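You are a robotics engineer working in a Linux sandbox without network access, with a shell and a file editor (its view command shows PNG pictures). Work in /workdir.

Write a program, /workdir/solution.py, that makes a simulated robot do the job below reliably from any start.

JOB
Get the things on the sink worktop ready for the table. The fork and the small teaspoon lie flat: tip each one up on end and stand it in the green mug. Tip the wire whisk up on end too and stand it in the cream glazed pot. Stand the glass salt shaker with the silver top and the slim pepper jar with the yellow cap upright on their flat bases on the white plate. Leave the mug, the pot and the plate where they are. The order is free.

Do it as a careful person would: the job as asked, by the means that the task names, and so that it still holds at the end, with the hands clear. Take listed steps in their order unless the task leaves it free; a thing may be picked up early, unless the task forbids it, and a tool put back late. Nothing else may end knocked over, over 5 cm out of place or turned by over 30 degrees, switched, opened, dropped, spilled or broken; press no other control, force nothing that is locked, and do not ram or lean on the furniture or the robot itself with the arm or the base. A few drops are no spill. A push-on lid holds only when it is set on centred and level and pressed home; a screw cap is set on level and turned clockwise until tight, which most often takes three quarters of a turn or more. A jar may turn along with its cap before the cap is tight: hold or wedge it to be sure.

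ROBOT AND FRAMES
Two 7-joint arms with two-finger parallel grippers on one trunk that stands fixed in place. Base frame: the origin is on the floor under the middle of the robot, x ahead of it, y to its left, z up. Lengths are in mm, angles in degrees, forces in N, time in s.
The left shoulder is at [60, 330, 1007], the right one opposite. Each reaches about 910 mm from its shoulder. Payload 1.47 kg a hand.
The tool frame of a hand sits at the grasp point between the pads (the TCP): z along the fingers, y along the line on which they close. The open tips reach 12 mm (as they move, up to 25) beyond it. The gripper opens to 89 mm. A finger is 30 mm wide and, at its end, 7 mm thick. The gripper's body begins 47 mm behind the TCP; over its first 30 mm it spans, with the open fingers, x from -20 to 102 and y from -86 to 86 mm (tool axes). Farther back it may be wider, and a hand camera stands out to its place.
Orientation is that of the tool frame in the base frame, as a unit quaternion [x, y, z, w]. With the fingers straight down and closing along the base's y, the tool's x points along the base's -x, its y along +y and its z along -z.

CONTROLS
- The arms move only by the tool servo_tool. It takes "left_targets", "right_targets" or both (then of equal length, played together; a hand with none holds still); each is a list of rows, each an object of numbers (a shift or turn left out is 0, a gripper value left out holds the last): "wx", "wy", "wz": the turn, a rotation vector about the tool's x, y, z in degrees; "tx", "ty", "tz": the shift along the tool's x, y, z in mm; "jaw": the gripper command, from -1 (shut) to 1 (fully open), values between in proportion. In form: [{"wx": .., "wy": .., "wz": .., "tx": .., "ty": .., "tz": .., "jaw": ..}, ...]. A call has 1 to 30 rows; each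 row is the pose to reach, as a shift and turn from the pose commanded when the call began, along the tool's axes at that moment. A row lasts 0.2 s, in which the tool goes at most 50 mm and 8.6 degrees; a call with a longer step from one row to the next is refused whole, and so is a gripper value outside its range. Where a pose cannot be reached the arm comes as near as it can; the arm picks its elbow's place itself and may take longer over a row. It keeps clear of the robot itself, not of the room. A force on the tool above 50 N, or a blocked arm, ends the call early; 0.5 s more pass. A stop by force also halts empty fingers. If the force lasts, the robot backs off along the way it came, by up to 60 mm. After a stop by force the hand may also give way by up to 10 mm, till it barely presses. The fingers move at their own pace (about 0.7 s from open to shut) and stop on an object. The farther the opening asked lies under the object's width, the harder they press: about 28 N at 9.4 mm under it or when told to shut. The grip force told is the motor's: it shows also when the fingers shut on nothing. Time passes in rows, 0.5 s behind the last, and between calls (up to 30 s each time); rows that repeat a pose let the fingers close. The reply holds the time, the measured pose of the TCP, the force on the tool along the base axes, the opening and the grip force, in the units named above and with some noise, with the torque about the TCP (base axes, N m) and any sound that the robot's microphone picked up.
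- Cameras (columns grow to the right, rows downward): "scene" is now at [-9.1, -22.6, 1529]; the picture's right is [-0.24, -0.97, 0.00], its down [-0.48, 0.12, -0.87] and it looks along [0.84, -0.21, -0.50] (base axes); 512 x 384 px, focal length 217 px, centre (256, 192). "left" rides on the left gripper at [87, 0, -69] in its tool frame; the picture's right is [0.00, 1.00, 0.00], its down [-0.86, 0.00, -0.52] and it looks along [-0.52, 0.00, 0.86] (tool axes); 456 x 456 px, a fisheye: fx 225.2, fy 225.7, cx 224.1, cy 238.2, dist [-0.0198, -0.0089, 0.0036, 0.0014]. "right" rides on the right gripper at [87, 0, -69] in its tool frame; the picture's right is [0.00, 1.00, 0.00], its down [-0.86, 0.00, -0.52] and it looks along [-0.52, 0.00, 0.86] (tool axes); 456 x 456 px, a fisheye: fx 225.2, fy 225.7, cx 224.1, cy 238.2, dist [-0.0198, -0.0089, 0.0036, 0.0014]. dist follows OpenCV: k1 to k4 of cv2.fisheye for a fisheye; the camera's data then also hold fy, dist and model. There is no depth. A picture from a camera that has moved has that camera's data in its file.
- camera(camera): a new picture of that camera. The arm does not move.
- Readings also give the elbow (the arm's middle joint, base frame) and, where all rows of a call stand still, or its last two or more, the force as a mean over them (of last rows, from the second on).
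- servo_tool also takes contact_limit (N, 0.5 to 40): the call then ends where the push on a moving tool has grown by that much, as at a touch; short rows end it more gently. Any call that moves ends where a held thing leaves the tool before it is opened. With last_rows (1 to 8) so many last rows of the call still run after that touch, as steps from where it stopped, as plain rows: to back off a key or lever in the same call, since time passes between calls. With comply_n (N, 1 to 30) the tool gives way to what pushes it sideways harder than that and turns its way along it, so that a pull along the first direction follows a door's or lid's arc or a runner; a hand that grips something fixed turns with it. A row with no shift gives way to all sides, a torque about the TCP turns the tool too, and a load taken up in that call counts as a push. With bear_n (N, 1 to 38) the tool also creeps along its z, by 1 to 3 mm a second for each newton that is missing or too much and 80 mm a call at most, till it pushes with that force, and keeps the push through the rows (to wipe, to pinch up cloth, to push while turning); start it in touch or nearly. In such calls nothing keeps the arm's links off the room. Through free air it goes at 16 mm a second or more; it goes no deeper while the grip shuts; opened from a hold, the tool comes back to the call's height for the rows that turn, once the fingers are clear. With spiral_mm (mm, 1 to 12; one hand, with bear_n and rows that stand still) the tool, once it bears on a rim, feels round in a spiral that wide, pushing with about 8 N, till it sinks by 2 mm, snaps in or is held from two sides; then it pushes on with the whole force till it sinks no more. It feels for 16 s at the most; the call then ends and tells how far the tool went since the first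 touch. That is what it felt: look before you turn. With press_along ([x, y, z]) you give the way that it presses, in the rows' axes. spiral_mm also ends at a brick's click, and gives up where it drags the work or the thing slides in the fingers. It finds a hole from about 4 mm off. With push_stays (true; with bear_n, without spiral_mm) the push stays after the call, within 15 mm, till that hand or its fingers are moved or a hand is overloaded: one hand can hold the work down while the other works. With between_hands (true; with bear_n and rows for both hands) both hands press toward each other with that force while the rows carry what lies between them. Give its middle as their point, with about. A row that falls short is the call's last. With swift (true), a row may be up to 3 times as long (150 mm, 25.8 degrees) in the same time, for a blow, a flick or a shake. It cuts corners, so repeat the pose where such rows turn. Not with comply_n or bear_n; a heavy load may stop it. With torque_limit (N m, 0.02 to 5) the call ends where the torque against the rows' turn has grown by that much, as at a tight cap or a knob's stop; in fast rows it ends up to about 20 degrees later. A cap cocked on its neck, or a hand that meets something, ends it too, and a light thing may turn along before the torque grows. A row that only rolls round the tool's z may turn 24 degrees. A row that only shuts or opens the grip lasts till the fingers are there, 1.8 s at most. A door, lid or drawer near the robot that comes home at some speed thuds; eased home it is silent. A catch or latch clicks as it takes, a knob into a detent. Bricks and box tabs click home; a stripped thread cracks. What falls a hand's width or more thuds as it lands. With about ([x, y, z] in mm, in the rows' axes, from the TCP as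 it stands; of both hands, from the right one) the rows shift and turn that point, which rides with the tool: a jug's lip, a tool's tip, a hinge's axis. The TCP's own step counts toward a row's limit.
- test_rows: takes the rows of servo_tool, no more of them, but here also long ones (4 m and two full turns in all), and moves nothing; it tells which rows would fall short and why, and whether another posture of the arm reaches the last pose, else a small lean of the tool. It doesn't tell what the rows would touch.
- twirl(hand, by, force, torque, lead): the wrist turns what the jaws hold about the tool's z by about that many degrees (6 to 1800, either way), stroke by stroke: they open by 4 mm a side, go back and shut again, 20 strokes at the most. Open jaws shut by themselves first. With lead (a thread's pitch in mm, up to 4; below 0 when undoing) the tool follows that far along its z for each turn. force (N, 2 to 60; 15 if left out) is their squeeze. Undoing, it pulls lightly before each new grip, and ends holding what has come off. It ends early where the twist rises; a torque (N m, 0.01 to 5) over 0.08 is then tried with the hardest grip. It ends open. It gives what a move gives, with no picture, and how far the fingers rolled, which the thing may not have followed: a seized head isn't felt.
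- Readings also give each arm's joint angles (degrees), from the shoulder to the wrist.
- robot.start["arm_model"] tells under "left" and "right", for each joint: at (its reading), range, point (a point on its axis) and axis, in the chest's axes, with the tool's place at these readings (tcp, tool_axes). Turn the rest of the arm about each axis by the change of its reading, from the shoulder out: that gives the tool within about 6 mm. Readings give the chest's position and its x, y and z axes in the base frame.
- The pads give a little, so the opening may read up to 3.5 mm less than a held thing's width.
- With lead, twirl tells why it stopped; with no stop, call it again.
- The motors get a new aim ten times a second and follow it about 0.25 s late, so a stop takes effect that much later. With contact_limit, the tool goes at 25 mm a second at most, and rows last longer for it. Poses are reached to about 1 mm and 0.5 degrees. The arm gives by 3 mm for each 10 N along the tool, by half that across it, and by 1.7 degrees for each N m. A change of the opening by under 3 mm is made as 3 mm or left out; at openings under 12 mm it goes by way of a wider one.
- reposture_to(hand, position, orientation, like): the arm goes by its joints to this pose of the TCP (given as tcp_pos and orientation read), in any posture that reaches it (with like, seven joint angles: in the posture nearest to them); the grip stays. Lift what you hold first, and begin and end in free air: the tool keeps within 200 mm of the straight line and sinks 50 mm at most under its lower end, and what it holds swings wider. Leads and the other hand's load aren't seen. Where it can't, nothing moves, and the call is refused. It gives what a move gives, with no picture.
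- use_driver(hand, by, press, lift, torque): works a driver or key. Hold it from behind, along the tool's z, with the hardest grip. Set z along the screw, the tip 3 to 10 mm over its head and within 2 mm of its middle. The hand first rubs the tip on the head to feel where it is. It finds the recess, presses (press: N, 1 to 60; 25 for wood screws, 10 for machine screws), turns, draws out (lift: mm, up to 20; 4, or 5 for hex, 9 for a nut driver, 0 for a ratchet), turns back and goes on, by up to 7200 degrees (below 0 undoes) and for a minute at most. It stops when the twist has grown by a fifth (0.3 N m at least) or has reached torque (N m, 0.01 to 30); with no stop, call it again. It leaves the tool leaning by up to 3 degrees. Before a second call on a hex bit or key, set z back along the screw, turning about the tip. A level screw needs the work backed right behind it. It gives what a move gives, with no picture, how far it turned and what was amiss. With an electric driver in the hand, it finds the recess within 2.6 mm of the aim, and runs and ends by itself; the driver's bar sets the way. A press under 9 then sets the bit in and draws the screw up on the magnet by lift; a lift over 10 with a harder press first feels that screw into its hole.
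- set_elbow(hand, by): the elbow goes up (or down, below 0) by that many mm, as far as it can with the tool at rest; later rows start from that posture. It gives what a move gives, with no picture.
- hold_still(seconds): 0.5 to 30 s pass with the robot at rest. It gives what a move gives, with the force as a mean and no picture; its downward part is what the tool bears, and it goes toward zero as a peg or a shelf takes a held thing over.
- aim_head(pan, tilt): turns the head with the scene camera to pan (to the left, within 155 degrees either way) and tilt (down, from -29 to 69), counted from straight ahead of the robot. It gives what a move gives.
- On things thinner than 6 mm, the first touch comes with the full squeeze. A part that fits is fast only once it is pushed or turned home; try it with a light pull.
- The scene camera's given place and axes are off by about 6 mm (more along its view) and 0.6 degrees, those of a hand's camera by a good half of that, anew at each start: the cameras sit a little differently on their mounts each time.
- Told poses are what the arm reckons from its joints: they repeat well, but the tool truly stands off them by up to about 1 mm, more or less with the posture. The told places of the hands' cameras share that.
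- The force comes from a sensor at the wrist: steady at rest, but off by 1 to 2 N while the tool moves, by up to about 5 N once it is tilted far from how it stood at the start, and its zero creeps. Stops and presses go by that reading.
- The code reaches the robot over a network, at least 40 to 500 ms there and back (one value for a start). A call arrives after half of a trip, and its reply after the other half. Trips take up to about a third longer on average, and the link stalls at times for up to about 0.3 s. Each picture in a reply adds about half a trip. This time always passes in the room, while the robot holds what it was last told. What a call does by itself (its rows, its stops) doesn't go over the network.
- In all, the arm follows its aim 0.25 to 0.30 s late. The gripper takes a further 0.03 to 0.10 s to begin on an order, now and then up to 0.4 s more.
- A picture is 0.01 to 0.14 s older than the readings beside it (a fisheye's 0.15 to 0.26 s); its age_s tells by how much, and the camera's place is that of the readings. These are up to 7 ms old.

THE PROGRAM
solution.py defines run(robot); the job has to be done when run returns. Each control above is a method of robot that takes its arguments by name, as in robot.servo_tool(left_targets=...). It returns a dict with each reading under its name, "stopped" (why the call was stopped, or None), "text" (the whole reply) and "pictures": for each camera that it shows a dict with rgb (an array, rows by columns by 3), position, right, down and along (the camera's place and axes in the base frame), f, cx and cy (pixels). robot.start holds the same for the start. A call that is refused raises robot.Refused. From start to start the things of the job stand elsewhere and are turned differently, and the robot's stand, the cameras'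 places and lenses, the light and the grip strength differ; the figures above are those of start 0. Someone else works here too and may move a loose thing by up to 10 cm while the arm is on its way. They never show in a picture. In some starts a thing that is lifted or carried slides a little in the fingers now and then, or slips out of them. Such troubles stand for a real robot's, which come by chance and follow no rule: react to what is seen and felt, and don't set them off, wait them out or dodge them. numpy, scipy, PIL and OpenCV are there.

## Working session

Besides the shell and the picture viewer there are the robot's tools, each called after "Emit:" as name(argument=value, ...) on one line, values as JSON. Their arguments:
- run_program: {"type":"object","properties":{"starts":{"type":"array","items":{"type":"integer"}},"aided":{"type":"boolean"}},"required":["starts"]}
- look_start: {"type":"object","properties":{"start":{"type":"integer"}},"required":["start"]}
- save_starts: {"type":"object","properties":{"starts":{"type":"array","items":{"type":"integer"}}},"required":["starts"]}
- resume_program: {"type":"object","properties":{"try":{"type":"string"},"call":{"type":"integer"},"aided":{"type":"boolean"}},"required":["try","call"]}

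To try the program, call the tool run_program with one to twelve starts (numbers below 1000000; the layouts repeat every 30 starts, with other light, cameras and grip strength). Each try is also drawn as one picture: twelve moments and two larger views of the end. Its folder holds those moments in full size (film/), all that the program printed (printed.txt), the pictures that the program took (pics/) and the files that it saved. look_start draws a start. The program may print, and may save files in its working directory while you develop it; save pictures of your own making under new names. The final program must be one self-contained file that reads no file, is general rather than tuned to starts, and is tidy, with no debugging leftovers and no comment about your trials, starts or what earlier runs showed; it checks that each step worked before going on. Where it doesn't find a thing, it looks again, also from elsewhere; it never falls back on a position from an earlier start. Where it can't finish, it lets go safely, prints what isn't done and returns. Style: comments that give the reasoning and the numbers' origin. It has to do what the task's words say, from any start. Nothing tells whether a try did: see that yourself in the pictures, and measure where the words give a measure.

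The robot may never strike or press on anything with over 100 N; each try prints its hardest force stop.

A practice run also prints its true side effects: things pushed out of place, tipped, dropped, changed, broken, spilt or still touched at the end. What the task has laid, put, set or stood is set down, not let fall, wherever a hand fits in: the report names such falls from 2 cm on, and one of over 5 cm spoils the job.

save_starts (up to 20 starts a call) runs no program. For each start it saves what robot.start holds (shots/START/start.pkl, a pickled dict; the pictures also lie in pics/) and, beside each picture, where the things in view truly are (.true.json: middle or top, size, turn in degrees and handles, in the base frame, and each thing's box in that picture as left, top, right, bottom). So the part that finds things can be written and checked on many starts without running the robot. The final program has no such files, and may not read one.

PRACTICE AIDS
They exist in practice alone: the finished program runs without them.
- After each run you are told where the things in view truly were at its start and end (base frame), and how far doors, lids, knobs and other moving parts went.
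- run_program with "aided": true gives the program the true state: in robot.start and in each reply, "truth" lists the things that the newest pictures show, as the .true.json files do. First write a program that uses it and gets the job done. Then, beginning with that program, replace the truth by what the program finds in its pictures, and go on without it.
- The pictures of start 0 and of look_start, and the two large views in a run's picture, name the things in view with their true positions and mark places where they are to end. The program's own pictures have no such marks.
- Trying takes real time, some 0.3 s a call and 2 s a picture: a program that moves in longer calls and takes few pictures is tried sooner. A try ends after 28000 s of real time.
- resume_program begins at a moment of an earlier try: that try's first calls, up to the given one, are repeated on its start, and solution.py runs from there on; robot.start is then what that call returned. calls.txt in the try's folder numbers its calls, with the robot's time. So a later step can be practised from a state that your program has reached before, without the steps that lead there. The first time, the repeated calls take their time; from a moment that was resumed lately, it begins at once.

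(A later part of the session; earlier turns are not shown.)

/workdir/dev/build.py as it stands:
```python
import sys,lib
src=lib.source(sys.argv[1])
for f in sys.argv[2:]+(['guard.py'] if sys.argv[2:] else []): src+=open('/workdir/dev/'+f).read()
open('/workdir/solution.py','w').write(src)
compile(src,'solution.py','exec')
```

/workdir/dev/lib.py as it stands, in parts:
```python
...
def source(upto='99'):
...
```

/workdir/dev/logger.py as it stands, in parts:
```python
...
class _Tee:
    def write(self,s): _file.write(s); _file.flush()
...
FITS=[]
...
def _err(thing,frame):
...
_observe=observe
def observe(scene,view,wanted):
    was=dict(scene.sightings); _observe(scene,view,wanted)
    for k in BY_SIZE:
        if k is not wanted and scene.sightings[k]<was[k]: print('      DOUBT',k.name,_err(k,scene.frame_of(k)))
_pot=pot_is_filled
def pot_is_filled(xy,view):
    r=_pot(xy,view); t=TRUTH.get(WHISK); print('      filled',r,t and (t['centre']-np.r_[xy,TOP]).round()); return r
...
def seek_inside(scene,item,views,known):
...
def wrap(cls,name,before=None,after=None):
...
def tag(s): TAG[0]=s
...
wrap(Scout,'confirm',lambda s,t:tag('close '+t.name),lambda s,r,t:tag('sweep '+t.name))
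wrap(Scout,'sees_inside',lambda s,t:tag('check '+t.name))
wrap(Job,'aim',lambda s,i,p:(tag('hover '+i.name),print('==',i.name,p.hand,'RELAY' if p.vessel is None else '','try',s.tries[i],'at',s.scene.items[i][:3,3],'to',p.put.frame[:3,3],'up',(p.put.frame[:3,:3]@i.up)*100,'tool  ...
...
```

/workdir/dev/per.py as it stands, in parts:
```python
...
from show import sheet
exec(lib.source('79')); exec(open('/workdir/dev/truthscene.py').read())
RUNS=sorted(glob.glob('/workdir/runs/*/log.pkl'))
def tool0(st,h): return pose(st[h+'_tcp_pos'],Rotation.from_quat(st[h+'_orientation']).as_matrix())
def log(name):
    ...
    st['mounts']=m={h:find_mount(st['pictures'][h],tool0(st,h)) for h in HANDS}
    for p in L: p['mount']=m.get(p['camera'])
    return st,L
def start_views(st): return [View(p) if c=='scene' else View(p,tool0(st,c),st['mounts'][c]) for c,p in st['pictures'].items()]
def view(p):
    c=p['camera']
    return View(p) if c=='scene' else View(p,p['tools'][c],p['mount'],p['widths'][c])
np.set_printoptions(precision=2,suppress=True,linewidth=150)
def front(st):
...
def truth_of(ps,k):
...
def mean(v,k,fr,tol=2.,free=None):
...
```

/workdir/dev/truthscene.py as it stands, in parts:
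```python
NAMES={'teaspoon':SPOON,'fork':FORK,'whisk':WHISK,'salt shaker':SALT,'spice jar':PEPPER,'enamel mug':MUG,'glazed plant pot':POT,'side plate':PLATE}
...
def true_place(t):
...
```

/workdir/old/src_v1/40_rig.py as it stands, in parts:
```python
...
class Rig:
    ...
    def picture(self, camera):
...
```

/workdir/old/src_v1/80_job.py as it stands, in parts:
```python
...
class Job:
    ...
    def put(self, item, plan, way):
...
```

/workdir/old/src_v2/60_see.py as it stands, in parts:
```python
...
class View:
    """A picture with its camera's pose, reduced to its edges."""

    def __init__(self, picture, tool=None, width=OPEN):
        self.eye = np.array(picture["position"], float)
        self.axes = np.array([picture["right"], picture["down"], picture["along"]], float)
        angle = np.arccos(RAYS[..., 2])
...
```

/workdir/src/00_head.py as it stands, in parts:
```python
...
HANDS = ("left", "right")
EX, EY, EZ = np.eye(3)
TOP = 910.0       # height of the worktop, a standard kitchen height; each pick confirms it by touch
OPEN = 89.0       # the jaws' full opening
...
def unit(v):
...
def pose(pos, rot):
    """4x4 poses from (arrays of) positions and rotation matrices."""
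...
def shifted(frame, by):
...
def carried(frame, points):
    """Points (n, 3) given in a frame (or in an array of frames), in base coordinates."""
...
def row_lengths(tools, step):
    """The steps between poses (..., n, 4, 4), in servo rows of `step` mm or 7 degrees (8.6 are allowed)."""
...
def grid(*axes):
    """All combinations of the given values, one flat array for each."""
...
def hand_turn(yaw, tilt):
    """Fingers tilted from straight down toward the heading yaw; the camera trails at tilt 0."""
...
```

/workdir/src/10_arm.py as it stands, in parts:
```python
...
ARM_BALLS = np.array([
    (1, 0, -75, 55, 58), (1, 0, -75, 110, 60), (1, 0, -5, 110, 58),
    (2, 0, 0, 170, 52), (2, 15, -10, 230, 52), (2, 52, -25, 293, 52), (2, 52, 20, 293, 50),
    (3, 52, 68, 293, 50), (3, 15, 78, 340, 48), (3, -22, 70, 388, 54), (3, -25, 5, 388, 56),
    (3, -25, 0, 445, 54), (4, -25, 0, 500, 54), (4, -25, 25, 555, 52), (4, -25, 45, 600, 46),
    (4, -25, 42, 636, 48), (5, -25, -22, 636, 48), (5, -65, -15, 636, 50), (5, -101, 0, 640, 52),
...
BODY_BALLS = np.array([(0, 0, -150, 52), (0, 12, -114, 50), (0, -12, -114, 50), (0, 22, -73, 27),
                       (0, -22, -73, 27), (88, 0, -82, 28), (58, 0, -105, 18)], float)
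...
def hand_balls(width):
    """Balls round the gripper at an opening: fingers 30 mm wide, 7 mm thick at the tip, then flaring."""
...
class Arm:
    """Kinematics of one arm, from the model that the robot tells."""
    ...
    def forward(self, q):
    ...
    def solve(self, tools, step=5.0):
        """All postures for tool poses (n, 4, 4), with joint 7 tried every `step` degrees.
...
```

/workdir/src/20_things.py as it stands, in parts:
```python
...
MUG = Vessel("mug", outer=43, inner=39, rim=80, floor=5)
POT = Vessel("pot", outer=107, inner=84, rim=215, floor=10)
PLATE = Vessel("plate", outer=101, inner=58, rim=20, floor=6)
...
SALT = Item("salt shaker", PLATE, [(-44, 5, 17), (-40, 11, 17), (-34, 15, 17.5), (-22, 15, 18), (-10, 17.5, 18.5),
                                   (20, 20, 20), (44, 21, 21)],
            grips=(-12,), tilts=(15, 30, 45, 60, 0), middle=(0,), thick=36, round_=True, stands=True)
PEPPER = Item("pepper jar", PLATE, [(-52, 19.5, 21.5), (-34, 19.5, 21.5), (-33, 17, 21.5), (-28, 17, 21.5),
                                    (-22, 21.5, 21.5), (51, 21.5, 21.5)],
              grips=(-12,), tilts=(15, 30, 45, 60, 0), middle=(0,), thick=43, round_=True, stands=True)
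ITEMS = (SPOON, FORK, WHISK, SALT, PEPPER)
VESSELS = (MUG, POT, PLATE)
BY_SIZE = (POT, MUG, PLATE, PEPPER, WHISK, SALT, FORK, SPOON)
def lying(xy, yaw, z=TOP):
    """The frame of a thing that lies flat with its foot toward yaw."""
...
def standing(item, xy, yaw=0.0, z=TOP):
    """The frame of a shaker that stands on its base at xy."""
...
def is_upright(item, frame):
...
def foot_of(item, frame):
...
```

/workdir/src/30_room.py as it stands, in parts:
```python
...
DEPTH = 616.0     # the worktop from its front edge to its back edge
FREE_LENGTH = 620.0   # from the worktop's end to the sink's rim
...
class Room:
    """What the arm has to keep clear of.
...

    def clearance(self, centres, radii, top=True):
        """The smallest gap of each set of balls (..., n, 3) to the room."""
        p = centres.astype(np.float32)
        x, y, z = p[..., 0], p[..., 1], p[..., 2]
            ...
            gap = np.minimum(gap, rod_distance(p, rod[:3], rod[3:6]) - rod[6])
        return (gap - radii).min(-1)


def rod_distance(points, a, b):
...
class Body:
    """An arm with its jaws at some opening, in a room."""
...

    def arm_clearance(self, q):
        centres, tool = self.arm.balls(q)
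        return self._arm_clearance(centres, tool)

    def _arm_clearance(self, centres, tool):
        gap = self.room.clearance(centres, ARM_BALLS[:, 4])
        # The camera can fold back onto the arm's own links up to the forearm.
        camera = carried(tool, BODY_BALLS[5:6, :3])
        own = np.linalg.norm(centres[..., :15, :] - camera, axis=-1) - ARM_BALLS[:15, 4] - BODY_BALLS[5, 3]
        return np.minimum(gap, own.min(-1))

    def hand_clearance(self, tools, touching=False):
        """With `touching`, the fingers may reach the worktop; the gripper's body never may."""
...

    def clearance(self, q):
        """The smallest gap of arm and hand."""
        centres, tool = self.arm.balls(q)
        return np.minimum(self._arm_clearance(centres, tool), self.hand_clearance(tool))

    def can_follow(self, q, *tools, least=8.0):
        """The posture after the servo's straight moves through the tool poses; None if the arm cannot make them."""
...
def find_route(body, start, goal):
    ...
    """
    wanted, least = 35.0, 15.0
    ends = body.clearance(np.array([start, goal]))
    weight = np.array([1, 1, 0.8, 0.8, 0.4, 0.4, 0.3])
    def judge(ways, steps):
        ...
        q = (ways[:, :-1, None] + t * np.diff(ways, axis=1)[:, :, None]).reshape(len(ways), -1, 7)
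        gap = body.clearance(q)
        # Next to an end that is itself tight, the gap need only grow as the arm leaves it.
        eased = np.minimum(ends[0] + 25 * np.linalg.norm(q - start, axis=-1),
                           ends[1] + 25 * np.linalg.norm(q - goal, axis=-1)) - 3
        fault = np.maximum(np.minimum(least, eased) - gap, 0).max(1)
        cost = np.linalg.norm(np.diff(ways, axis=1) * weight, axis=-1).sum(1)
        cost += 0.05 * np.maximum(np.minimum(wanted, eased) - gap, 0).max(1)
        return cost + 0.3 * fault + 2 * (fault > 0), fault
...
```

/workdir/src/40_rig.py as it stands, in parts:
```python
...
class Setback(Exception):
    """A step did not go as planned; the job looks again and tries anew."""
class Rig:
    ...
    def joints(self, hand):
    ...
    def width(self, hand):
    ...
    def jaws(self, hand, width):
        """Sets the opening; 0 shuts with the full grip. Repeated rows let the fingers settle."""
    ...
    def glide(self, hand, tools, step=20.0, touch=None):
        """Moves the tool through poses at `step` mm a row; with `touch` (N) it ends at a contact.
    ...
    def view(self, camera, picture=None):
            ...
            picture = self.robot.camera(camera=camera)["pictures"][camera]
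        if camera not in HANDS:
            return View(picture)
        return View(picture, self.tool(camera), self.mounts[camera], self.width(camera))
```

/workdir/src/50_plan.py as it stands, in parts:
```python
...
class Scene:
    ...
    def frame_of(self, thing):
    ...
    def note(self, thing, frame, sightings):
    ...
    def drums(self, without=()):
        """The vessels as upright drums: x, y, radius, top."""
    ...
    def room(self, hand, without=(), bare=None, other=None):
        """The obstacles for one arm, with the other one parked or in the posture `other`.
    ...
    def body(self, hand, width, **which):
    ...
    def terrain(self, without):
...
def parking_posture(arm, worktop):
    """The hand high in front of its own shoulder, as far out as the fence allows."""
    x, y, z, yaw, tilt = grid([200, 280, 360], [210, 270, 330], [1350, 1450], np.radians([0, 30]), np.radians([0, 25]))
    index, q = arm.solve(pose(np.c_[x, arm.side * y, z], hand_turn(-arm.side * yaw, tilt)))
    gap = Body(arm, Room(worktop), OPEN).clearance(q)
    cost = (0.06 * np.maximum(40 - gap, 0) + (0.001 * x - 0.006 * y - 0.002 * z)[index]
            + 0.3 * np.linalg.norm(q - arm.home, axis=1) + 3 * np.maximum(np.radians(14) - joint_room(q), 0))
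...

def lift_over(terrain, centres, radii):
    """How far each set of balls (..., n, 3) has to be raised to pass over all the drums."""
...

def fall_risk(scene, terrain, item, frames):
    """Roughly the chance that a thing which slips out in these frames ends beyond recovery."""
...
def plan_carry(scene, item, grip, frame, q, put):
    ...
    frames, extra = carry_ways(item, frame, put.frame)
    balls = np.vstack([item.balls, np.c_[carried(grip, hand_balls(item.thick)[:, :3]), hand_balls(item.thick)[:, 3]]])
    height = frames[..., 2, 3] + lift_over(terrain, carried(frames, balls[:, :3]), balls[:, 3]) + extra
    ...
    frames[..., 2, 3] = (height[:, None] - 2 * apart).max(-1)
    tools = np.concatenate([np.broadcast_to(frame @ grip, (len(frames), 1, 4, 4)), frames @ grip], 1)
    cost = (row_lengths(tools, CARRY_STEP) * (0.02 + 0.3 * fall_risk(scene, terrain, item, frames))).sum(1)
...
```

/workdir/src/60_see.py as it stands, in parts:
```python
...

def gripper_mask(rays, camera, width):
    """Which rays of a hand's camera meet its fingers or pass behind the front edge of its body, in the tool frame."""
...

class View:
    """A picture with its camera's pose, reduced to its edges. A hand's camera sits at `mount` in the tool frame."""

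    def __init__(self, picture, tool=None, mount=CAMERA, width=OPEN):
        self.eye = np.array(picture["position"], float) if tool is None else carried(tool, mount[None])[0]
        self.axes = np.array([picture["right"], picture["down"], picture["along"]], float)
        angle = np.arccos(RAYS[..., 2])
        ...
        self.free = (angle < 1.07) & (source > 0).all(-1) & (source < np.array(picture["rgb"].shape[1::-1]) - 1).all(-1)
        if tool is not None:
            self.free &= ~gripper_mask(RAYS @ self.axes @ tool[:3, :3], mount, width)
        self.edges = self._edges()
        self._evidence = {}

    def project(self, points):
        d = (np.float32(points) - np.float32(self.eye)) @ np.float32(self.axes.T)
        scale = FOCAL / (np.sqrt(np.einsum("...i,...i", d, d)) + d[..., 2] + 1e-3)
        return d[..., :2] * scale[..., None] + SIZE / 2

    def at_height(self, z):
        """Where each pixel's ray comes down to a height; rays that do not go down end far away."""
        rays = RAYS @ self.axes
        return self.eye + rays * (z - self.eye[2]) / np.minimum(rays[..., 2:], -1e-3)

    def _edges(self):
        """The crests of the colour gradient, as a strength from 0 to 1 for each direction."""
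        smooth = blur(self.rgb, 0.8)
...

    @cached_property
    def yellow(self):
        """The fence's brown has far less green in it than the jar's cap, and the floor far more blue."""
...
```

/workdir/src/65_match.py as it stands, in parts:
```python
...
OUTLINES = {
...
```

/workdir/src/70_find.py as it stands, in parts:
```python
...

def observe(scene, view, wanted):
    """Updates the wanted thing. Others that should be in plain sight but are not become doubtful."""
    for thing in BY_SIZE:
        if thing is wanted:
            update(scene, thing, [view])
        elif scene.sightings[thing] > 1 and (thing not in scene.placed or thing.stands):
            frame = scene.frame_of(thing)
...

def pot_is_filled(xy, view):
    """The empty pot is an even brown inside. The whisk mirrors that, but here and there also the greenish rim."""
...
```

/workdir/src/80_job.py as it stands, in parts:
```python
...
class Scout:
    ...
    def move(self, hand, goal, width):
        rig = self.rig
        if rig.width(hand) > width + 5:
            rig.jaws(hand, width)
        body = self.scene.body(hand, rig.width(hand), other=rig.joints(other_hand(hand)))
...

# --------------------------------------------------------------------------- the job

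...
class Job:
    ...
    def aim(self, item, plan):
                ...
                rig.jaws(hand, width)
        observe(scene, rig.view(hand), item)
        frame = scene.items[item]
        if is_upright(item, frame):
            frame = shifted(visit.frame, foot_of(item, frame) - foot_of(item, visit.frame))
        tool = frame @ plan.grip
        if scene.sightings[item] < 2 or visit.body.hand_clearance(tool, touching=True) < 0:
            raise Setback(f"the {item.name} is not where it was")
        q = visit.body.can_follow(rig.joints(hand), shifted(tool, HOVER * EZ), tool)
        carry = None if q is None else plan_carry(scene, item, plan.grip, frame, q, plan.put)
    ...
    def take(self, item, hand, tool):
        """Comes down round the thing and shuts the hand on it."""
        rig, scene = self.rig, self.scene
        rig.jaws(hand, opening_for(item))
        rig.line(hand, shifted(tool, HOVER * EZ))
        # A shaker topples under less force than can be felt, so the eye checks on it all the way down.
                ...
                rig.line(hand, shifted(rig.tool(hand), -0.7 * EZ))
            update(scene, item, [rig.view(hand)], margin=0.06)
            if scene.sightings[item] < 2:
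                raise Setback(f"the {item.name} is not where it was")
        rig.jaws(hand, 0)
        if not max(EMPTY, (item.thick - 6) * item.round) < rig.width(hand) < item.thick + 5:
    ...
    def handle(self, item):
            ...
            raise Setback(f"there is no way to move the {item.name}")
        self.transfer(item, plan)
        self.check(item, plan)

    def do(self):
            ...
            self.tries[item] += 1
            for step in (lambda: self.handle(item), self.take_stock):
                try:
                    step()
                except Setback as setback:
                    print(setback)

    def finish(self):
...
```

```bash
cd /workdir/src; python3 - <<'E'
def sub(f,a,b,n=1):
    s=open(f).read(); assert s.count(a)==n,(f,a,s.count(a)); open(f,'w').write(s.replace(a,b))
# per-ball gaps
f='30_room.py'
sub(f,'''    def clearance(self, centres, radii, top=True):
        """The smallest gap of each set of balls (..., n, 3) to the room."""
''','''    def gaps(self, centres, radii, top=True):
        """The gap of each ball to the room."""
''')
sub(f,'''        return (gap - radii).min(-1)

''','''        return gap - radii

    def clearance(self, centres, radii, top=True):
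        """The smallest gap of each set of balls (..., n, 3)."""
        return self.gaps(centres, radii, top).min(-1)

''')
sub(f,'''    def arm_clearance(self, q):
        centres, tool = self.arm.balls(q)
        return self._arm_clearance(centres, tool)

    def _arm_clearance(self, centres, tool):
        gap = self.room.clearance(centres, ARM_BALLS[:, 4])
        # The camera can fold back onto the arm's own links up to the forearm.
        camera = carried(tool, BODY_BALLS[5:6, :3])
        own = np.linalg.norm(centres[..., :15, :] - camera, axis=-1) - ARM_BALLS[:15, 4] - BODY_BALLS[5, 3]
        return np.minimum(gap, own.min(-1))
''','''    def _arm_gaps(self, centres, tool):
        # The camera can fold back onto the arm's own links up to the forearm.
        camera = carried(tool, BODY_BALLS[5:6, :3])
        own = np.linalg.norm(centres[..., :15, :] - camera, axis=-1) - ARM_BALLS[:15, 4] - BODY_BALLS[5, 3]
        return np.concatenate([self.room.gaps(centres, ARM_BALLS[:, 4]), own.min(-1, keepdims=True)], -1)

    def arm_clearance(self, q):
        return self._arm_gaps(*self.arm.balls(q)).min(-1)
''')
sub(f,'''    def clearance(self, q):
        """The smallest gap of arm and hand."""
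        centres, tool = self.arm.balls(q)
        return np.minimum(self._arm_clearance(centres, tool), self.hand_clearance(tool))
''','''    def gaps(self, q):
        """The gap of each part of arm and hand."""
        centres, tool = self.arm.balls(q)
        hand = self.room.gaps(carried(tool, self.hand[:, :3]), self.hand[:, 3])
        return np.concatenate([self._arm_gaps(centres, tool), hand], -1)
''')
sub(f,'ends = body.clearance(np.array([start, goal]))','ends = body.gaps(np.array([start, goal]))')
sub(f,'''        gap = body.clearance(q)
        # Next to an end that is itself tight, the gap need only grow as the arm leaves it.
        eased = np.minimum(ends[0] + 25 * np.linalg.norm(q - start, axis=-1),
                           ends[1] + 25 * np.linalg.norm(q - goal, axis=-1)) - 3
        fault = np.maximum(np.minimum(least, eased) - gap, 0).max(1)
''','''        gap = body.gaps(q)
        # The gap of a part that is tight at one end of the way need only grow as the arm leaves that end.
        eased = np.minimum(ends[0] + 25 * np.linalg.norm(q - start, axis=-1, keepdims=True),
                           ends[1] + 25 * np.linalg.norm(q - goal, axis=-1, keepdims=True)) - 3
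        fault = np.maximum(np.minimum(least, eased) - gap, 0).max((1, 2))
''')
sub(f,'np.maximum(np.minimum(wanted, eased) - gap, 0).max(1)','np.maximum(np.minimum(wanted, eased) - gap, 0).max((1, 2))')
sub(f,'''    wanted, least = 35.0, 15.0
''','''    wanted, least = 35.0, 15.0     # gaps; the lesser is the error of the balls plus that of the things' places
''')
# lookout
f='50_plan.py'
sub(f,'''    """The hand high in front of its own shoulder, as far out as the fence allows."""
    x, y, z, yaw, tilt = grid([200, 280, 360], [210, 270, 330], [1350, 1450], np.radians([0, 30]), np.radians([0, 25]))
    index, q = arm.solve(pose(np.c_[x, arm.side * y, z], hand_turn(-arm.side * yaw, tilt)))
    gap = Body(arm, Room(worktop), OPEN).clearance(q)
''','''    """The hand high in front of its own shoulder, as far out as the fence allows, with the worktop in its view."""
    x, y, z, tilt = grid([200, 280, 360], [210, 270, 330], [1350, 1450], np.radians([25, 35, 45]))
    middle = carried(worktop, np.array([[DEPTH / 2, FREE_LENGTH / 2, 0]]))[0]
    yaw = np.arctan2(middle[1] - arm.side * y, middle[0] - x)
    index, q = arm.solve(pose(np.c_[x, arm.side * y, z], hand_turn(yaw, tilt)))
    gap = Body(arm, Room(worktop), OPEN).gaps(q).min(-1)
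''')
f='60_see.py'
s=open(f).read(); a=s.index('def gripper_mask'); b=s.index('class View')
open(f,'w').write(s[:a]+s[b:])
sub(f,'''    """A picture with its camera's pose, reduced to its edges. A hand's camera sits at `mount` in the tool frame."""

    def __init__(self, picture, tool=None, mount=CAMERA, width=OPEN):
        self.eye = np.array(picture["position"], float) if tool is None else carried(tool, mount[None])[0]
''','''    """A picture with its camera's pose, reduced to its edges."""

    def __init__(self, picture, eye=None):
        self.eye = np.array(picture["position"], float) if eye is None else eye
''')
sub(f,'''        if tool is not None:
            self.free &= ~gripper_mask(RAYS @ self.axes @ tool[:3, :3], mount, width)
        self.edges = self._edges()
        self._evidence = {}
''','''        self._evidence = {}

    def hide_balls(self, centres, radii):
        to = centres - self.eye
        limit = np.cos(np.arcsin(np.minimum(radii / np.linalg.norm(to, axis=1), 1)))
        self.free &= (np.float32(RAYS) @ np.float32(self.axes @ unit(to).T) < limit).all(-1)

    def hide_gripper(self, tool, width):
        """Leaves out the hand's own fingers, and all that lies behind the front edge of the gripper's body."""
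        fingers = hand_balls(width)[len(BODY_BALLS):]
        self.hide_balls(carried(tool, fingers[:, :3]), fingers[:, 3] + 3)
        edge = carried(tool, np.array([[31.0, 0, -46]]))[0]
        self.free &= RAYS @ self.axes @ np.cross(tool[:3, 1], edge - self.eye) > 0
''')
sub(f,'''    def _edges(self):''','''    @cached_property
    def edges(self):''')
sub('40_rig.py','''        if camera not in HANDS:
            return View(picture)
        return View(picture, self.tool(camera), self.mounts[camera], self.width(camera))
''','''        view = View(picture, carried(self.tool(camera), self.mounts[camera][None])[0] if camera in HANDS else None)
        for hand in HANDS:
            if hand == camera:
                view.hide_gripper(self.tool(hand), self.width(hand))
            else:
                centres, tool = self.arms[hand].balls(self.joints(hand))
                balls = hand_balls(self.width(hand))
                view.hide_balls(np.vstack([centres, carried(tool, balls[:, :3])]), np.r_[ARM_BALLS[:, 4], balls[:, 3]] + 5)
        return view
''')
sub('70_find.py','''def pot_is_filled(''','''def has_moved(scene, vessel, views):
    """Whether views from afar, which are good to 20 mm, clearly show a vessel elsewhere; that place is then noted."""
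    ratings, xy = rate(scene, vessel, views), scene.vessels[vessel]
    stay, fit = Fit(scene, ratings, xy), seek(scene, ratings, xy)
    moved = fit.quality > OUTLINES[vessel].sure and fit.total > stay.total + 0.15 and np.linalg.norm(fit.values - xy) > 25
    if moved:
        scene.note(vessel, fit.frame, 1)
    return moved


def pot_is_filled(''')
sub('70_find.py','''def observe(scene, view, wanted):
    """Updates the wanted thing. Others that should be in plain sight but are not become doubtful."""
    for thing in BY_SIZE:
        if thing is wanted:
            update(scene, thing, [view])
''','''def observe(scene, view, wanted, margin=0.03):
    """Updates the wanted thing. Others that should be in plain sight but are not become doubtful."""
    for thing in BY_SIZE:
        if thing is wanted:
            update(scene, thing, [view], margin)
''')
sub('../dev/per.py','''def start_views(st): return [View(p) if c=='scene' else View(p,tool0(st,c),st['mounts'][c]) for c,p in st['pictures'].items()]
def view(p):
    c=p['camera']
    return View(p) if c=='scene' else View(p,p['tools'][c],p['mount'],p['widths'][c])
''','''class FakeRig(Rig):
    def __init__(s,st,p=None):
        s.now=dict(st); s.arms={h:Arm(st,h) for h in HANDS}; s.mounts=st['mounts']
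        if p: s.joints=p['joints'].get; s.tool=p['tools'].get; s.width=p['widths'].get
def start_views(st): return [FakeRig(st).view(c,p) for c,p in st['pictures'].items()]
def view(p): return FakeRig(p['st'],p).view(p['camera'],p)
class S(Scene):
    def __init__(s,w): s.worktop=w; s.vessels={}; s.items={}; s.sightings=dict.fromkeys(BY_SIZE,0); s.placed=set()
''')
sub('../dev/per.py',"    for p in L: p['mount']=m.get(p['camera'])\n","    for p in L: p['st']=st\n")
E
cd ../dev; cat > t_rep.py <<'E'
# replay of logged views: survey from nothing; then each view with the truth as belief
from per import *
from multiprocessing import Pool
def err(k,fr,t):
    v=values_of(k,fr); tr=true_place(t); tv=tr if k in VESSELS else values_of(k,tr)
    if len(v)!=len(tv): return 999
    return stray(k,fr,lying(tr,0.) if k in VESSELS else tr)
def at_rest(k,t): return t.get('yaw') is not None and not (k in ITEMS and (t['foot_top_z'][1]-TOP>120 or (not k.stands and t['foot_top_z'][1]-TOP>60)))
def job(r):
    st,L=log(r); sv=[view(p) for p in L[:4]]; w=find_worktop(sv,find_worktop(start_views(st))[0])[0]; out=r[14:-8]; sc=S(w); rows=[]
    for k in BY_SIZE:
        f=seek(sc,rate(sc,k,sv)); update(sc,k,sv); t=truth_of([st]+L[:4],k); e=err(k,f.frame,t)
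        out+=' %s %.2f %d%s'%(k.name[:3],f.quality,e,'!!' if e>12 or not sc.sightings[k] else '')
    T={}
    for i,p in enumerate(L[:60]):
        T.update({NAMES[t['name']]:t for t in p['truth'] if t['name'] in NAMES})
        if p['tag'].split()[0] not in('close','hover','before','sweep','check'): continue
        v=view(p); sc=S(w)
        for k,t in T.items():
            if at_rest(k,t): tr=true_place(t); sc.note(k,lying(tr,0.) if k in VESSELS else tr,2)
        for k in BY_SIZE:
            if not sc.sightings[k]: continue
            to=sc.frame_of(k)[:3,3]-v.eye; wanted=p['tag'].endswith(k.name) and p['tag'][:5]!='sweep'
            if np.linalg.norm(to)>520: continue
            rt=rate(sc,k,[v]); val=values_of(k,sc.frame_of(k)); s=Fit(sc,rt,val+np.array([2,-2,0])[:len(val)])
            f=seek(sc,rt,val[:2]) if wanted else s
            rows.append((r[14:-8],i,p['tag'],k.name,wanted,np.linalg.norm(to),unit(to)[2],s.quality,s.seen,err(k,s.frame,T[k]),f.quality,f.seen,err(k,f.frame,T[k])))
    return out,rows
if __name__=='__main__':
    res=Pool(2).map(job,[r for r in RUNS if re.search(sys.argv[1],r)],1)
    print('\n'.join(o for o,_ in res)); rows=[x for _,r in res for x in r]; pickle.dump(rows,open('rep.pkl','wb'))
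    for x in rows:
        if x[4] and (x[7]<0.07 or x[9]>10 or (x[10]>max(.13,x[7]+.03) and x[12]>10)): print('W',x[:4],np.array(x[5:]))
        if not x[4] and x[8]>.7 and x[7]<0.0: print('bare',x[:4],np.array(x[5:10]))
    print(len(rows),sum(x[4] for x in rows))
E
time python3 t_rep.py '/0(19|20)_'
```

```text
019_start103 pot 0.26 1 mug 0.30 5 pla 0.53 2 pep 0.22 1 whi 0.21 1 sal 0.28 1 for 0.01 470!! tea 0.16 1
019_start116 pot 0.27 1 mug 0.29 1 pla 0.55 0 pep 0.18 1 whi 0.28 5 sal 0.18 0 for 0.22 6 tea 0.18 2
019_start96 pot 0.26 3 mug 0.33 3 pla 0.61 2 pep 0.32 1 whi 0.25 5 sal 0.21 3 for 0.05 305!! tea 0.10 234!!
019_start97 pot 0.23 1 mug 0.36 1 pla 0.58 5 pep 0.21 7 whi 0.27 6 sal 0.19 4 for 0.14 3 tea 0.27 5
020_start300 pot 0.27 2 mug 0.31 2 pla 0.59 2 pep 0.40 1 whi 0.24 2 sal 0.25 1 for 0.18 0 tea 0.21 0
020_start301 pot 0.28 2 mug 0.29 1 pla 0.49 2 pep 0.35 1 whi 0.23 3 sal 0.30 1 for 0.16 3 tea 0.10 3!!
020_start302 pot 0.23 1 mug 0.29 0 pla 0.52 2 pep 0.36 3 whi 0.18 1 sal 0.33 1 for 0.06 5!! tea 0.09 162!!
020_start303 pot 0.31 4 mug 0.31 4 pla 0.53 2 pep 0.21 3 whi 0.23 6 sal 0.12 5!! for 0.05 347!! tea 0.16 6
020_start304 pot 0.30 2 mug 0.29 1 pla 0.54 2 pep 0.20 2 whi 0.31 2 sal 0.18 1 for 0.18 4 tea 0.23 1
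020_start305 pot 0.27 2 mug 0.31 3 pla 0.54 1 pep 0.35 1 whi 0.23 4 sal 0.23 0 for 0.26 2 tea 0.13 3
020_start306 pot 0.27 1 mug 0.33 1 pla 0.62 1 pep 0.29 1 whi 0.29 3 sal 0.26 3 for 0.29 2 tea 0.22 2
020_start307 pot 0.27 0 mug 0.29 2 pla 0.56 1 pep 0.31 2 whi 0.31 2 sal 0.22 1 for 0.12 260!! tea 0.21 149!!
020_start308 pot 0.38 1 mug 0.32 1 pla 0.59 1 pep 0.37 0 whi 0.22 2 sal 0.16 1 for 0.23 4 tea 0.12 1!!
020_start309 pot 0.37 0 mug 0.36 1 pla 0.60 1 pep 0.20 3 whi 0.31 2 sal 0.35 0 for 0.19 4 tea 0.02 183!!
020_start310 pot 0.30 3 mug 0.30 4 pla 0.51 2 pep 0.13 5!! whi 0.29 1 sal 0.11 1!! for 0.07 286!! tea 0.16 7
020_start311 pot 0.27 2 mug 0.29 4 pla 0.52 0 pep 0.32 0 whi 0.28 2 sal 0.20 2 for 0.13 2!! tea 0.16 2
bare ('019_start103', 38, 'before salt shaker', 'pepper jar') [285.43  -0.5   -0.01   0.82   9.62]
bare ('019_start103', 39, 'before salt shaker', 'pepper jar') [274.34  -0.43  -0.08   0.87   9.62]
bare ('019_start116', 19, 'hover teaspoon', 'plate') [489.34  -0.35  -0.     0.91   1.8 ]
W ('019_start96', 10, 'close fork', 'fork') [276.31  -0.89  -0.03   1.     5.98   0.05   0.96 328.16]
bare ('019_start96', 44, 'close plate', 'mug') [430.21  -0.43  -0.07   0.84   9.1 ]
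bare ('019_start97', 36, 'sweep whisk', 'mug') [453.49  -0.38  -0.02   0.79   9.64]
bare ('020_start300', 10, 'close salt shaker', 'mug') [396.35  -0.51  -0.12   0.78   4.52]
bare ('020_start300', 18, 'check teaspoon', 'whisk') [495.21  -0.62  -0.     0.96   4.89]
W ('020_start308', 12, 'close teaspoon', 'teaspoon') [497.48  -0.53   0.     0.     2.83   0.     0.   142.25]
W ('020_start308', 24, 'close teaspoon', 'teaspoon') [504.46  -0.38   0.     0.     2.83   0.     0.   142.25]
W ('020_start308', 25, 'close teaspoon', 'teaspoon') [458.51  -0.43   0.     0.     2.83   0.     0.   142.25]
W ('020_start308', 34, 'close teaspoon', 'teaspoon') [499.64  -0.44   0.     0.     2.83   0.     0.   142.25]
W ('020_start308', 42, 'close teaspoon', 'teaspoon') [351.21  -0.57   0.05   0.47   6.23   0.06   0.47   6.57]
bare ('020_start310', 45, 'sweep fork', 'whisk') [398.89  -0.65  -0.02   0.78  17.66]
3909 520
real	7m16.761s
user	13m57.696s
sys	0m16.879s
```

```bash
cd /workdir/src; grep -n "def \|^class " 80_job.py | head -50; grep -n "has_moved\|hide_balls\|def gaps" *.py
```

```text
5:class Scout:
8:    def __init__(self, rig):
15:    def worktop(self):
26:    def go(self, hand, goal, width=OPEN):
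33:    def move(self, hand, goal, width):
45:    def park(self, hand):
49:    def withdraw(self, hand):
58:    def look(self, point, distance, shunned=(), target=()):
72:    def survey(self):
81:    def confirm(self, thing):
94:    def locate(self, thing):
111:    def sees_inside(self, item):
141:class Job:
142:    def __init__(self, rig):
147:    def aim(self, item, plan):
167:    def take(self, item, hand, tool):
187:    def carry(self, item, plan, way):
206:    def lower(self, item, plan, raised):
216:    def let_go(self, hand, item):
222:    def transfer(self, item, plan):
251:    def check(self, item, plan):
269:    def take_stock(self):
282:    def handle(self, item):
298:    def do(self):
312:    def finish(self):
322:def run(robot):
30_room.py:30:    def gaps(self, centres, radii, top=True):
30_room.py:98:    def gaps(self, q):
40_rig.py:116:                view.hide_balls(np.vstack([centres, carried(tool, balls[:, :3])]), np.r_[ARM_BALLS[:, 4], balls[:, 3]] + 5)
60_see.py:35:    def hide_balls(self, centres, radii):
60_see.py:43:        self.hide_balls(carried(tool, fingers[:, :3]), fingers[:, 3] + 3)
70_find.py:198:def has_moved(scene, vessel, views):
```

```bash
cd /workdir/src; python3 - <<'E'
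def sub(f,a,b,n=1):
    s=open(f).read(); assert s.count(a)==n,(f,a,s.count(a)); open(f,'w').write(s.replace(a,b))
def between(f,a,b,new):
    s=open(f).read(); i=s.index(a); j=s.index(b,i) if b else len(s); open(f,'w').write(s[:i]+new+s[j:])
f='50_plan.py'
between(f,'def lift_over(','def fall_risk(','''def lifted(terrain, item, grip, frames, least, extra=0.0):
    """The frames (..., n, 4, 4) of a carry, at heights at which load and hand pass over all the terrain's drums.

    They go `extra` higher than they have to, and no lower than `least`.
    """
    hand = hand_balls(item.thick)
    p = np.float32(carried(frames, np.vstack([item.balls[:, :3], carried(grip, hand[:, :3])])))
    radii = np.float32(np.r_[item.balls[:, 3], hand[:, 3]])
    need = np.float32(TOP + LOW) + radii - p[..., 2]
    for x, y, radius, top in terrain:
        under = (radii + CLEAR) ** 2 - np.maximum(np.hypot(p[..., 0] - x, p[..., 1] - y) - radius, 0) ** 2
        need = np.where(under > 0, np.maximum(need, top + np.sqrt(np.abs(under)) - p[..., 2]), need)
    height = np.maximum(frames[..., 2, 3] + need.max(-1) + extra, least)
    # Start each climb early enough, at a slope of two, and one step before the obstacle.
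    run = np.cumsum(np.insert(CARRY_STEP * row_lengths(frames @ grip, CARRY_STEP), 0, 0, -1), -1)
    apart = np.maximum(np.abs(run[..., None] - run[..., None, :]) - run[..., -1:, None] / run.shape[-1], 0)
    return shifted(frames, ((height[..., None, :] - 2 * apart).max(-1) - frames[..., 2, 3])[..., None] * EZ)


''')
between(f,'    balls = np.vstack([item.balls, np.c_[carried(grip','    tools = np.concatenate([np.broadcast_to(frame @ grip','''    least = np.zeros(frames.shape[1])
    least[[0, -1]] = frame[2, 3], put.frame[2, 3] + (put.above - put.tool)[2, 3]
    frames = lifted(terrain, item, grip, frames, least, extra)
''')
f='80_job.py'
between(f,'    def withdraw(self, hand):','# --------------------------------------------------------------------------- the job','''    def withdraw(self, hand, released=None):
        """Lifts the hand out from among the things as far as the arm can; from a `released` one it also draws back."""
        rig, tool = self.rig, self.rig.tool(hand)
        body = self.scene.body(hand, rig.width(hand), without=[released])
        for length in (1.5 * HOVER, HOVER, HOVER / 2, HOVER / 4):
            for way in (unit(EZ - tool[:3, 2]), EZ) if released else (EZ,):
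                line = shifted(tool, np.linspace(0, length, 6)[:, None] * way)
                gap = body.hand_clearance(line, touching=True)
                free = way is EZ or gap.min() > min(gap[0] - 1, CLEAR)
                if free and body.can_follow(rig.joints(hand), line[-1]) is not None:
                    rig.line(hand, line[-1])
                    return

    def look(self, point, distance, shunned=(), target=()):
        """A view of a point from whichever hand sees it best, or None; a slant keeps the steel's glare out of it."""
        choices = []
        for hand in HANDS:
            found = viewpoints(self.scene, hand, self.rig.joints(hand), point, distance, np.radians(33), shunned, target)
            choices += [(cost + 0.7 * (hand != self.busy), hand, q) for cost, q in found]
        for _, hand, q in sorted(choices, key=lambda choice: choice[0]):
            try:
                self.go(hand, q)
                return self.rig.view(hand)
            except Setback as setback:
                print(setback)
        return None

    def survey(self):
        """Four views that cover the free part of the worktop, the left ones first."""
        scene = self.scene
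        spots = scene.spot([150, 150, 460, 460], [160, 460, 460, 160])
        spots = spots[np.argsort(-spots[:, 1].round(-2), kind="stable")]
        views = [view for spot in spots if (view := self.look(spot, 360))]
        if not views:
            raise Setback("no view of the worktop is to be had")
        scene.worktop = find_worktop(views, scene.worktop)[0]
        for thing in BY_SIZE:
            update(scene, thing, views)

    def look_for(self, thing, point, distance, memory):
        """Looks at a point from another side than the last `memory` views that were taken for this thing."""
        if view := self.look(point, distance, self.eyes[thing][-memory:], [thing]):
            self.eyes[thing].append(view.eye)
            observe(self.scene, view, thing)

    def confirm(self, thing):
        """Looks at a thing's believed place, from a new side each time, until two views agree."""
        scene, outline, misses = self.scene, OUTLINES[thing], 0
        for _ in range(5):
            if scene.frame_of(thing) is None or scene.sightings[thing] >= 2 or misses == 2:
                break
            self.look_for(thing, carried(scene.frame_of(thing), outline.middle[None])[0], 170 + outline.radius, 4)
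            misses += scene.sightings[thing] == 0
        return scene.sightings[thing] >= 2

    def locate(self, thing):
        """Makes sure of a thing's place, if need be by going over the whole worktop from close by."""
        scene = self.scene
        spots = scene.spot(*grid([110, 310, 510], [110, 310, 510]))
        # A thing is sought round its last place; one not yet seen, among the other loose things.
        near = [frame[:3, 3] for frame in scene.items.values()] if scene.frame_of(thing) is None else []
        near = np.median(near, 0) if near else scene.spot(0, 0)[0] if scene.frame_of(thing) is None else scene.frame_of(thing)[:3, 3]
        found = self.confirm(thing)
        for spot in spots[np.argsort(np.linalg.norm(spots - near, axis=1))]:
            if found:
                break
            self.look_for(thing, spot, 270, 10)
            found = scene.sightings[thing] > 0 and self.confirm(thing)
        self.unfound = self.unfound - {thing} if found else self.unfound | {thing}
        return found

    def look_inside(self, item):
        """Looks into a utensil's vessel from two sides, and from two more if that does not show it there."""
        scene, vessel, eyes = self.scene, item.vessel, []
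        inside = [other for other in BY_SIZE if other in scene.placed and other.vessel is vessel]
        for _ in range(2):
            views = []
            for _ in range(2):
                if view := self.look(np.r_[scene.vessels[vessel], vessel.rim], 260, eyes[-2:], [vessel, *inside]):
                    views.append(view)
                    eyes.append(view.eye)
            if len(views) < 2:
                continue
            update(scene, vessel, views)
            if vessel is MUG:
                known = {}
                for other in inside:
                    frame, evidence = seek_inside(scene, other, views, known)
                    if evidence > 0.11:      # chance reaches 0.1
                        known[other] = frame
                        scene.note(other, frame, 2)
            elif all(pot_is_filled(scene.vessels[POT], view) for view in views):
                scene.sightings[item] = 2
            if scene.sightings[item] >= 2:
                return True
        return False


''')
sub(f,'''        near = [frame[:3, 3] for frame in scene.items.values()] if scene.frame_of(thing) is None else []
        near = np.median(near, 0) if near else scene.spot(0, 0)[0] if scene.frame_of(thing) is None else scene.frame_of(thing)[:3, 3]
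''','''        frames = [*scene.items.values(), scene.worktop] if scene.frame_of(thing) is None else [scene.frame_of(thing)]
        near = np.median(frames, 0)[:3, 3]
''')
sub(f,'''    def aim(self, item, plan):''','''    def look_again(self, item, hand, margin):
        """Takes a picture on the way to a thing; if that or one beside it is not where it was, the try ends."""
        scene, before = self.scene, dict(self.scene.sightings)
        observe(scene, self.rig.view(hand), item, margin)
        for thing in BY_SIZE:
            if scene.sightings[thing] < 2 <= before[thing]:
                raise Setback(f"the {thing.name} is not where it was")

    def aim(self, item, plan):''')
sub(f,'''        observe(scene, rig.view(hand), item)
        frame = scene.items[item]
''','''        self.look_again(item, hand, 0.03)
        frame = scene.items[item]
''')
sub(f,'''        if scene.sightings[item] < 2 or visit.body.hand_clearance(tool, touching=True) < 0:
            raise Setback(f"the {item.name} is not where it was")
''','''        if visit.body.hand_clearance(tool, touching=True) < 0:
            raise Setback(f"there is no room for this grip on the {item.name}")
''')
sub(f,'''            update(scene, item, [rig.view(hand)], margin=0.06)
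            if scene.sightings[item] < 2:
                raise Setback(f"the {item.name} is not where it was")
''','''            self.look_again(item, hand, 0.06)
''')
sub(f,'''        rig, scene = self.rig, self.scene
        rig.jaws(hand, opening_for(item))
''','''        rig = self.rig
        rig.jaws(hand, opening_for(item))
''')
between(f,'    def lower(self, item, plan, raised):','    def let_go(','''    def is_there(self, vessel):
        """Whether a vessel still stands in its place. The held thing may hide it, but the idle hand sees it too."""
        if vessel is not None and has_moved(self.scene, vessel, [self.rig.view(hand) for hand in HANDS]):
            print(f"the {vessel.name} has been moved")
            return False
        return True

    def lower(self, item, plan, raised):
        """Lowers the held thing into its place; False if it meets something on the way."""
        rig, hand, goal = self.rig, plan.hand, plan.put.tool
        by_touch = item.stands or plan.vessel is None
        stopped = rig.line(hand, shifted(goal, 10 * by_touch * EZ), touch=4)
        if by_touch and not stopped:
            rig.line(hand, shifted(goal, -10 * EZ), step=2, touch=3)
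        # A fork may come to rest on the spoon's neck, up to 35 mm over the floor, and slides in from there.
        return rig.tool(hand)[2, 3] - goal[2, 3] < (raised + 22 if by_touch else 40)

''')
between(f,'    def transfer(self, item, plan):','    def handle(self, item):','''    def bring_back(self, item, plan, tools):
        """Takes the held thing along these poses, higher where something now stands in the way, and sets it down."""
        frames = tools @ np.linalg.inv(plan.grip)
        frames = lifted(self.scene.terrain(item), item, plan.grip, frames, frames[:, 2, 3])
        self.rig.glide(plan.hand, frames @ plan.grip, step=CARRY_STEP)
        if self.rig.width(plan.hand) > EMPTY:
            self.let_go(plan.hand, item)

    def transfer(self, item, plan):
        """Carries out a plan. Whatever happens, the thing's new place is noted as one that has yet to be checked."""
        rig, scene, hand, visit = self.rig, self.scene, plan.hand, plan.put
        frame, way = self.aim(item, plan)
        try:
            self.take(item, hand, frame @ plan.grip)
        except Setback:
            scene.sightings[item] = min(scene.sightings[item], 1)
            self.scout.withdraw(hand)
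            raise
        passed, raised = self.carry(item, plan, way)
        arrived = (raised is not None and self.is_there(plan.vessel) and self.lower(item, plan, raised)
                   and self.is_there(plan.vessel))
        if rig.width(hand) <= EMPTY:
            print(f"the {item.name} slipped out")
        elif not arrived:
            print(f"the {item.name} is taken back")
            self.bring_back(item, plan, np.array([*passed[::-1], shifted(frame @ plan.grip, (raised or 0) * EZ)]))
        held = rig.tool(hand) @ np.linalg.inv(plan.grip)
        xy = carried(held, item.balls[:, :3]).mean(0)[:2]
        if arrived and rig.width(hand) > EMPTY:
            rig.jaws(hand, release_for(item))
            rig.line(hand, shifted(rig.tool(hand), visit.away[:3, 3] - visit.tool[:3, 3]), step=10)
        self.scout.withdraw(hand, item if arrived else None)
        if plan.vessel in (MUG, POT) and np.linalg.norm(xy - scene.vessels[plan.vessel]) < plan.vessel.outer + 30:
            scene.placed.add(item)
            scene.items[item] = visit.frame
        else:
            scene.note(item, standing(item, xy) if item.stands else lying(xy, np.arctan2(held[1, 0], held[0, 0])), 0)
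        for other in scene.placed:     # what was there before may have been knocked
            if other.vessel is plan.vessel:
                scene.sightings[other] = 1

    def check(self, item):
        """Makes sure that a utensil is in its vessel, or else finds where it lies."""
        scene, frame = self.scene, self.scene.items[item]
        if self.scout.look_inside(item):
            return
        scene.placed.discard(item)
        scene.note(item, lying(frame[:2, 3], 0.0), 0)
        if not self.scout.locate(item):
            print(f"the {item.name} is not to be made out in the {item.vessel.name}, but lies nowhere else on the worktop")
            scene.placed.add(item)
            scene.note(item, frame, 2)

    def take_stock(self):
        """Makes sure of every place that is in doubt, and of which shakers stand on the plate's flat middle."""
        scene = self.scene
        for thing in BY_SIZE:
            if scene.sightings[thing] < 2 and thing in scene.placed and not thing.stands:
                self.check(thing)
            elif scene.sightings[thing] < 2 and thing not in self.scout.unfound:
                self.scout.locate(thing)
        for item in (SALT, PEPPER):
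            scene.placed.discard(item)
            if scene.sightings[item] >= 2 and is_upright(item, scene.items[item]):
                # 42 mm out, the base's edge is 5 mm up the plate's slope, which tilts it by 2 degrees.
                if np.linalg.norm(foot_of(item, scene.items[item])[:2] - scene.vessels.get(PLATE, np.inf)) < 42:
                    scene.placed.add(item)

''')
sub(f,'''        self.transfer(item, plan)
        self.check(item, plan)
''','''        self.transfer(item, plan)
''')
sub(f,'''            for step in (lambda: self.handle(item), self.take_stock):
                try:
                    step()
                except Setback as setback:
                    print(setback)
''','''            try:
                self.handle(item)
            except Setback as setback:
                print(setback)
            self.take_stock()
''')
f='../dev/logger.py'
sub(f,"wrap(Scout,'sees_inside',","wrap(Job,'is_there',lambda s,v:tag('watch '+(v.name if v else '')))\nwrap(Scout,'look_inside',")
sub(f,'''def observe(scene,view,wanted):
    was=dict(scene.sightings); _observe(scene,view,wanted)''','''def observe(scene,view,wanted,margin=0.03):
    was=dict(scene.sightings); _observe(scene,view,wanted,margin)''')
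sub(f,"_pot=pot_is_filled\n","""_moved=has_moved
def has_moved(scene,vessel,views):
    del FITS[:]; r=_moved(scene,vessel,views); print('      moved',vessel.name,r,' '.join('%.2f %.2f/%.1f'%(f.total,f.quality,f.seen) for f in FITS),(FITS[-1].values-scene.vessels[vessel]).round(),_err(vessel,scene.frame_of(vessel))); return r
wrap(Scout,'withdraw',None,lambda s,r,h,*a:print('  withdrawn gap %.0f'%s.scene.body(h,s.rig.width(h)).gaps(s.rig.joints(h)).min()))
_pot=pot_is_filled
""")
E
cd ../dev; cat t_plan.py | head -60; cat guard.py
```

```text
from common import *; import lib,time,sys; exec(lib.source('50')); exec(open('truthscene.py').read())
np.set_printoptions(precision=0,suppress=True,linewidth=170)
class R0:
    def __init__(s,d): s.start=d
for s in map(int,sys.argv[1:]):
    d=start(s); rig=Rig(R0(d)); sc=true_scene(truth(s).values(),CORNER.get(s,[None])[0],rig.arms); out=[]
    for it in ITEMS:
      for n in range(3):
        t=time.time(); p=plan_transfer(sc,it) or plan_relay(sc,it)
        if p is None: out.append(it.name+' NONE'); del sc.items[it]; break
        c,tools=plan_carry(sc,it,p.grip,p.take.frame,p.take.posture,p.put)
        out.append('%s %s%s c%.1f n%d %.0fs'%(it.name[:2],p.hand[0],'' if p.vessel else ' RELAY',c,len(as_rows(tools,25)),time.time()-t))
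        sc.items[it]=p.put.frame
        if p.vessel: sc.placed.add(it); break
    print(s,' | '.join(out),flush=True)
# ---- development only: end a run that takes too long
import signal as _signal, threading as _threading, os as _os, time as _time, sys as _sys
_guarded=run
def run(robot):
    def stop():
        print('GUARD: out of time'); _sys.stdout.flush(); _os._exit(3)
    t=_threading.Timer(4500,stop); t.daemon=True; t.start()
    try: _guarded(robot)
    finally: t.cancel()
```

```bash
cd /workdir/src; python3 - <<'E'
def sub(f,a,b,n=1):
    s=open(f).read(); assert s.count(a)==n,(f,a,s.count(a)); open(f,'w').write(s.replace(a,b))
f='80_job.py'
sub(f,'plan.vessel.outer + 30:','plan.vessel.outer + 70:')
sub(f,'''        for thing in BY_SIZE:
            if scene.sightings[thing] < 2 and thing in scene.placed''','''        for thing in BY_SIZE * 2:     # the views for one thing may cast doubt on another
            if scene.sightings[thing] < 2 and thing in scene.placed''')
sub('../dev/t_plan.py',"lib.source('50')","lib.source('79')")
sub('../dev/t_plan.py',"    for it in ITEMS:","    out.append(str([(a.forward(sc.parked[h])[:3,3].round().tolist(),int(np.degrees(np.arccos(-a.forward(sc.parked[h])[2,2]))),int(sc.body(h,OPEN).gaps(sc.parked[h]).min())) for h,a in rig.arms.items()]))\n    for it in ITEMS:")
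E
cd ../dev; (python3 t_plan.py 0 1 2 3 4 & python3 t_plan.py 5 6 7 8 12; wait) | cut -c1-260; python3 build.py 99 truthscene.py logger.py
```

```text
0 [([200.0, 330.0, 1450.0], 35, 55), ([200.0, -210.0, 1450.0], 34, 49)] | te r c1.3 n21 2s | fo r c1.2 n19 4s | wh r c2.7 n28 2s | sa r c1.9 n10 1s | pe r c1.0 n11 1s
5 [([200.0, 330.0, 1450.0], 44, 67), ([200.0, -270.0, 1450.0], 34, 45)] | te l c2.0 n32 2s | fo l c1.8 n20 2s | wh r c2.4 n25 2s | sa r c1.2 n14 3s | pe r c0.6 n7 2s
1 [([200.0, 330.0, 1450.0], 44, 67), ([200.0, -270.0, 1450.0], 34, 45)] | te l c2.6 n29 1s | fo l c1.8 n17 1s | wh r c3.0 n37 4s | sa r c1.7 n12 2s | pe r c1.0 n7 2s
6 [([200.0, 210.0, 1450.0], 25, 40), ([200.0, -210.0, 1450.0], 24, 39)] | te r c1.2 n17 2s | fo r c1.3 n19 5s | wh l c2.9 n30 2s | sa l c1.4 n16 2s | pe r c1.0 n9 1s
2 [([200.0, 330.0, 1450.0], 45, 67), ([200.0, -270.0, 1450.0], 34, 45)] | te r c2.6 n31 3s | fo l c1.2 n17 3s | wh r c2.1 n25 2s | sa r c1.0 n12 3s | pe r c0.6 n6 2s
7 [([200.0, 330.0, 1450.0], 45, 67), ([200.0, -270.0, 1450.0], 34, 45)] | te l c2.5 n35 2s | fo l c1.3 n24 4s | wh r c2.4 n26 2s | sa r c1.1 n11 3s | pe r c0.8 n10 2s
3 [([200.0, 210.0, 1450.0], 24, 39), ([200.0, -210.0, 1450.0], 24, 39)] | te l c1.1 n17 2s | fo r c1.6 n26 4s | wh l c2.6 n29 2s | sa r c1.2 n10 1s | pe r c1.1 n10 1s
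8 [([200.0, 330.0, 1450.0], 44, 67), ([200.0, -270.0, 1450.0], 35, 45)] | te l c1.7 n19 1s | fo l c1.6 n21 2s | wh r c2.9 n36 3s | sa r c0.8 n9 2s | pe r c0.6 n7 2s
12 [([200.0, 330.0, 1450.0], 45, 67), ([200.0, -270.0, 1450.0], 34, 45)] | te l c1.7 n23 1s | fo l c1.8 n20 2s | wh r c2.4 n29 2s | sa r c0.9 n15 2s | pe r c0.9 n10 2s
4 [([200.0, 330.0, 1450.0], 35, 55), ([200.0, -270.0, 1450.0], 34, 45)] | te l c1.9 n27 1s | fo l c1.5 n21 3s | wh r c2.4 n29 1s | sa r c0.9 n11 4s | pe r c0.8 n10 2s
```

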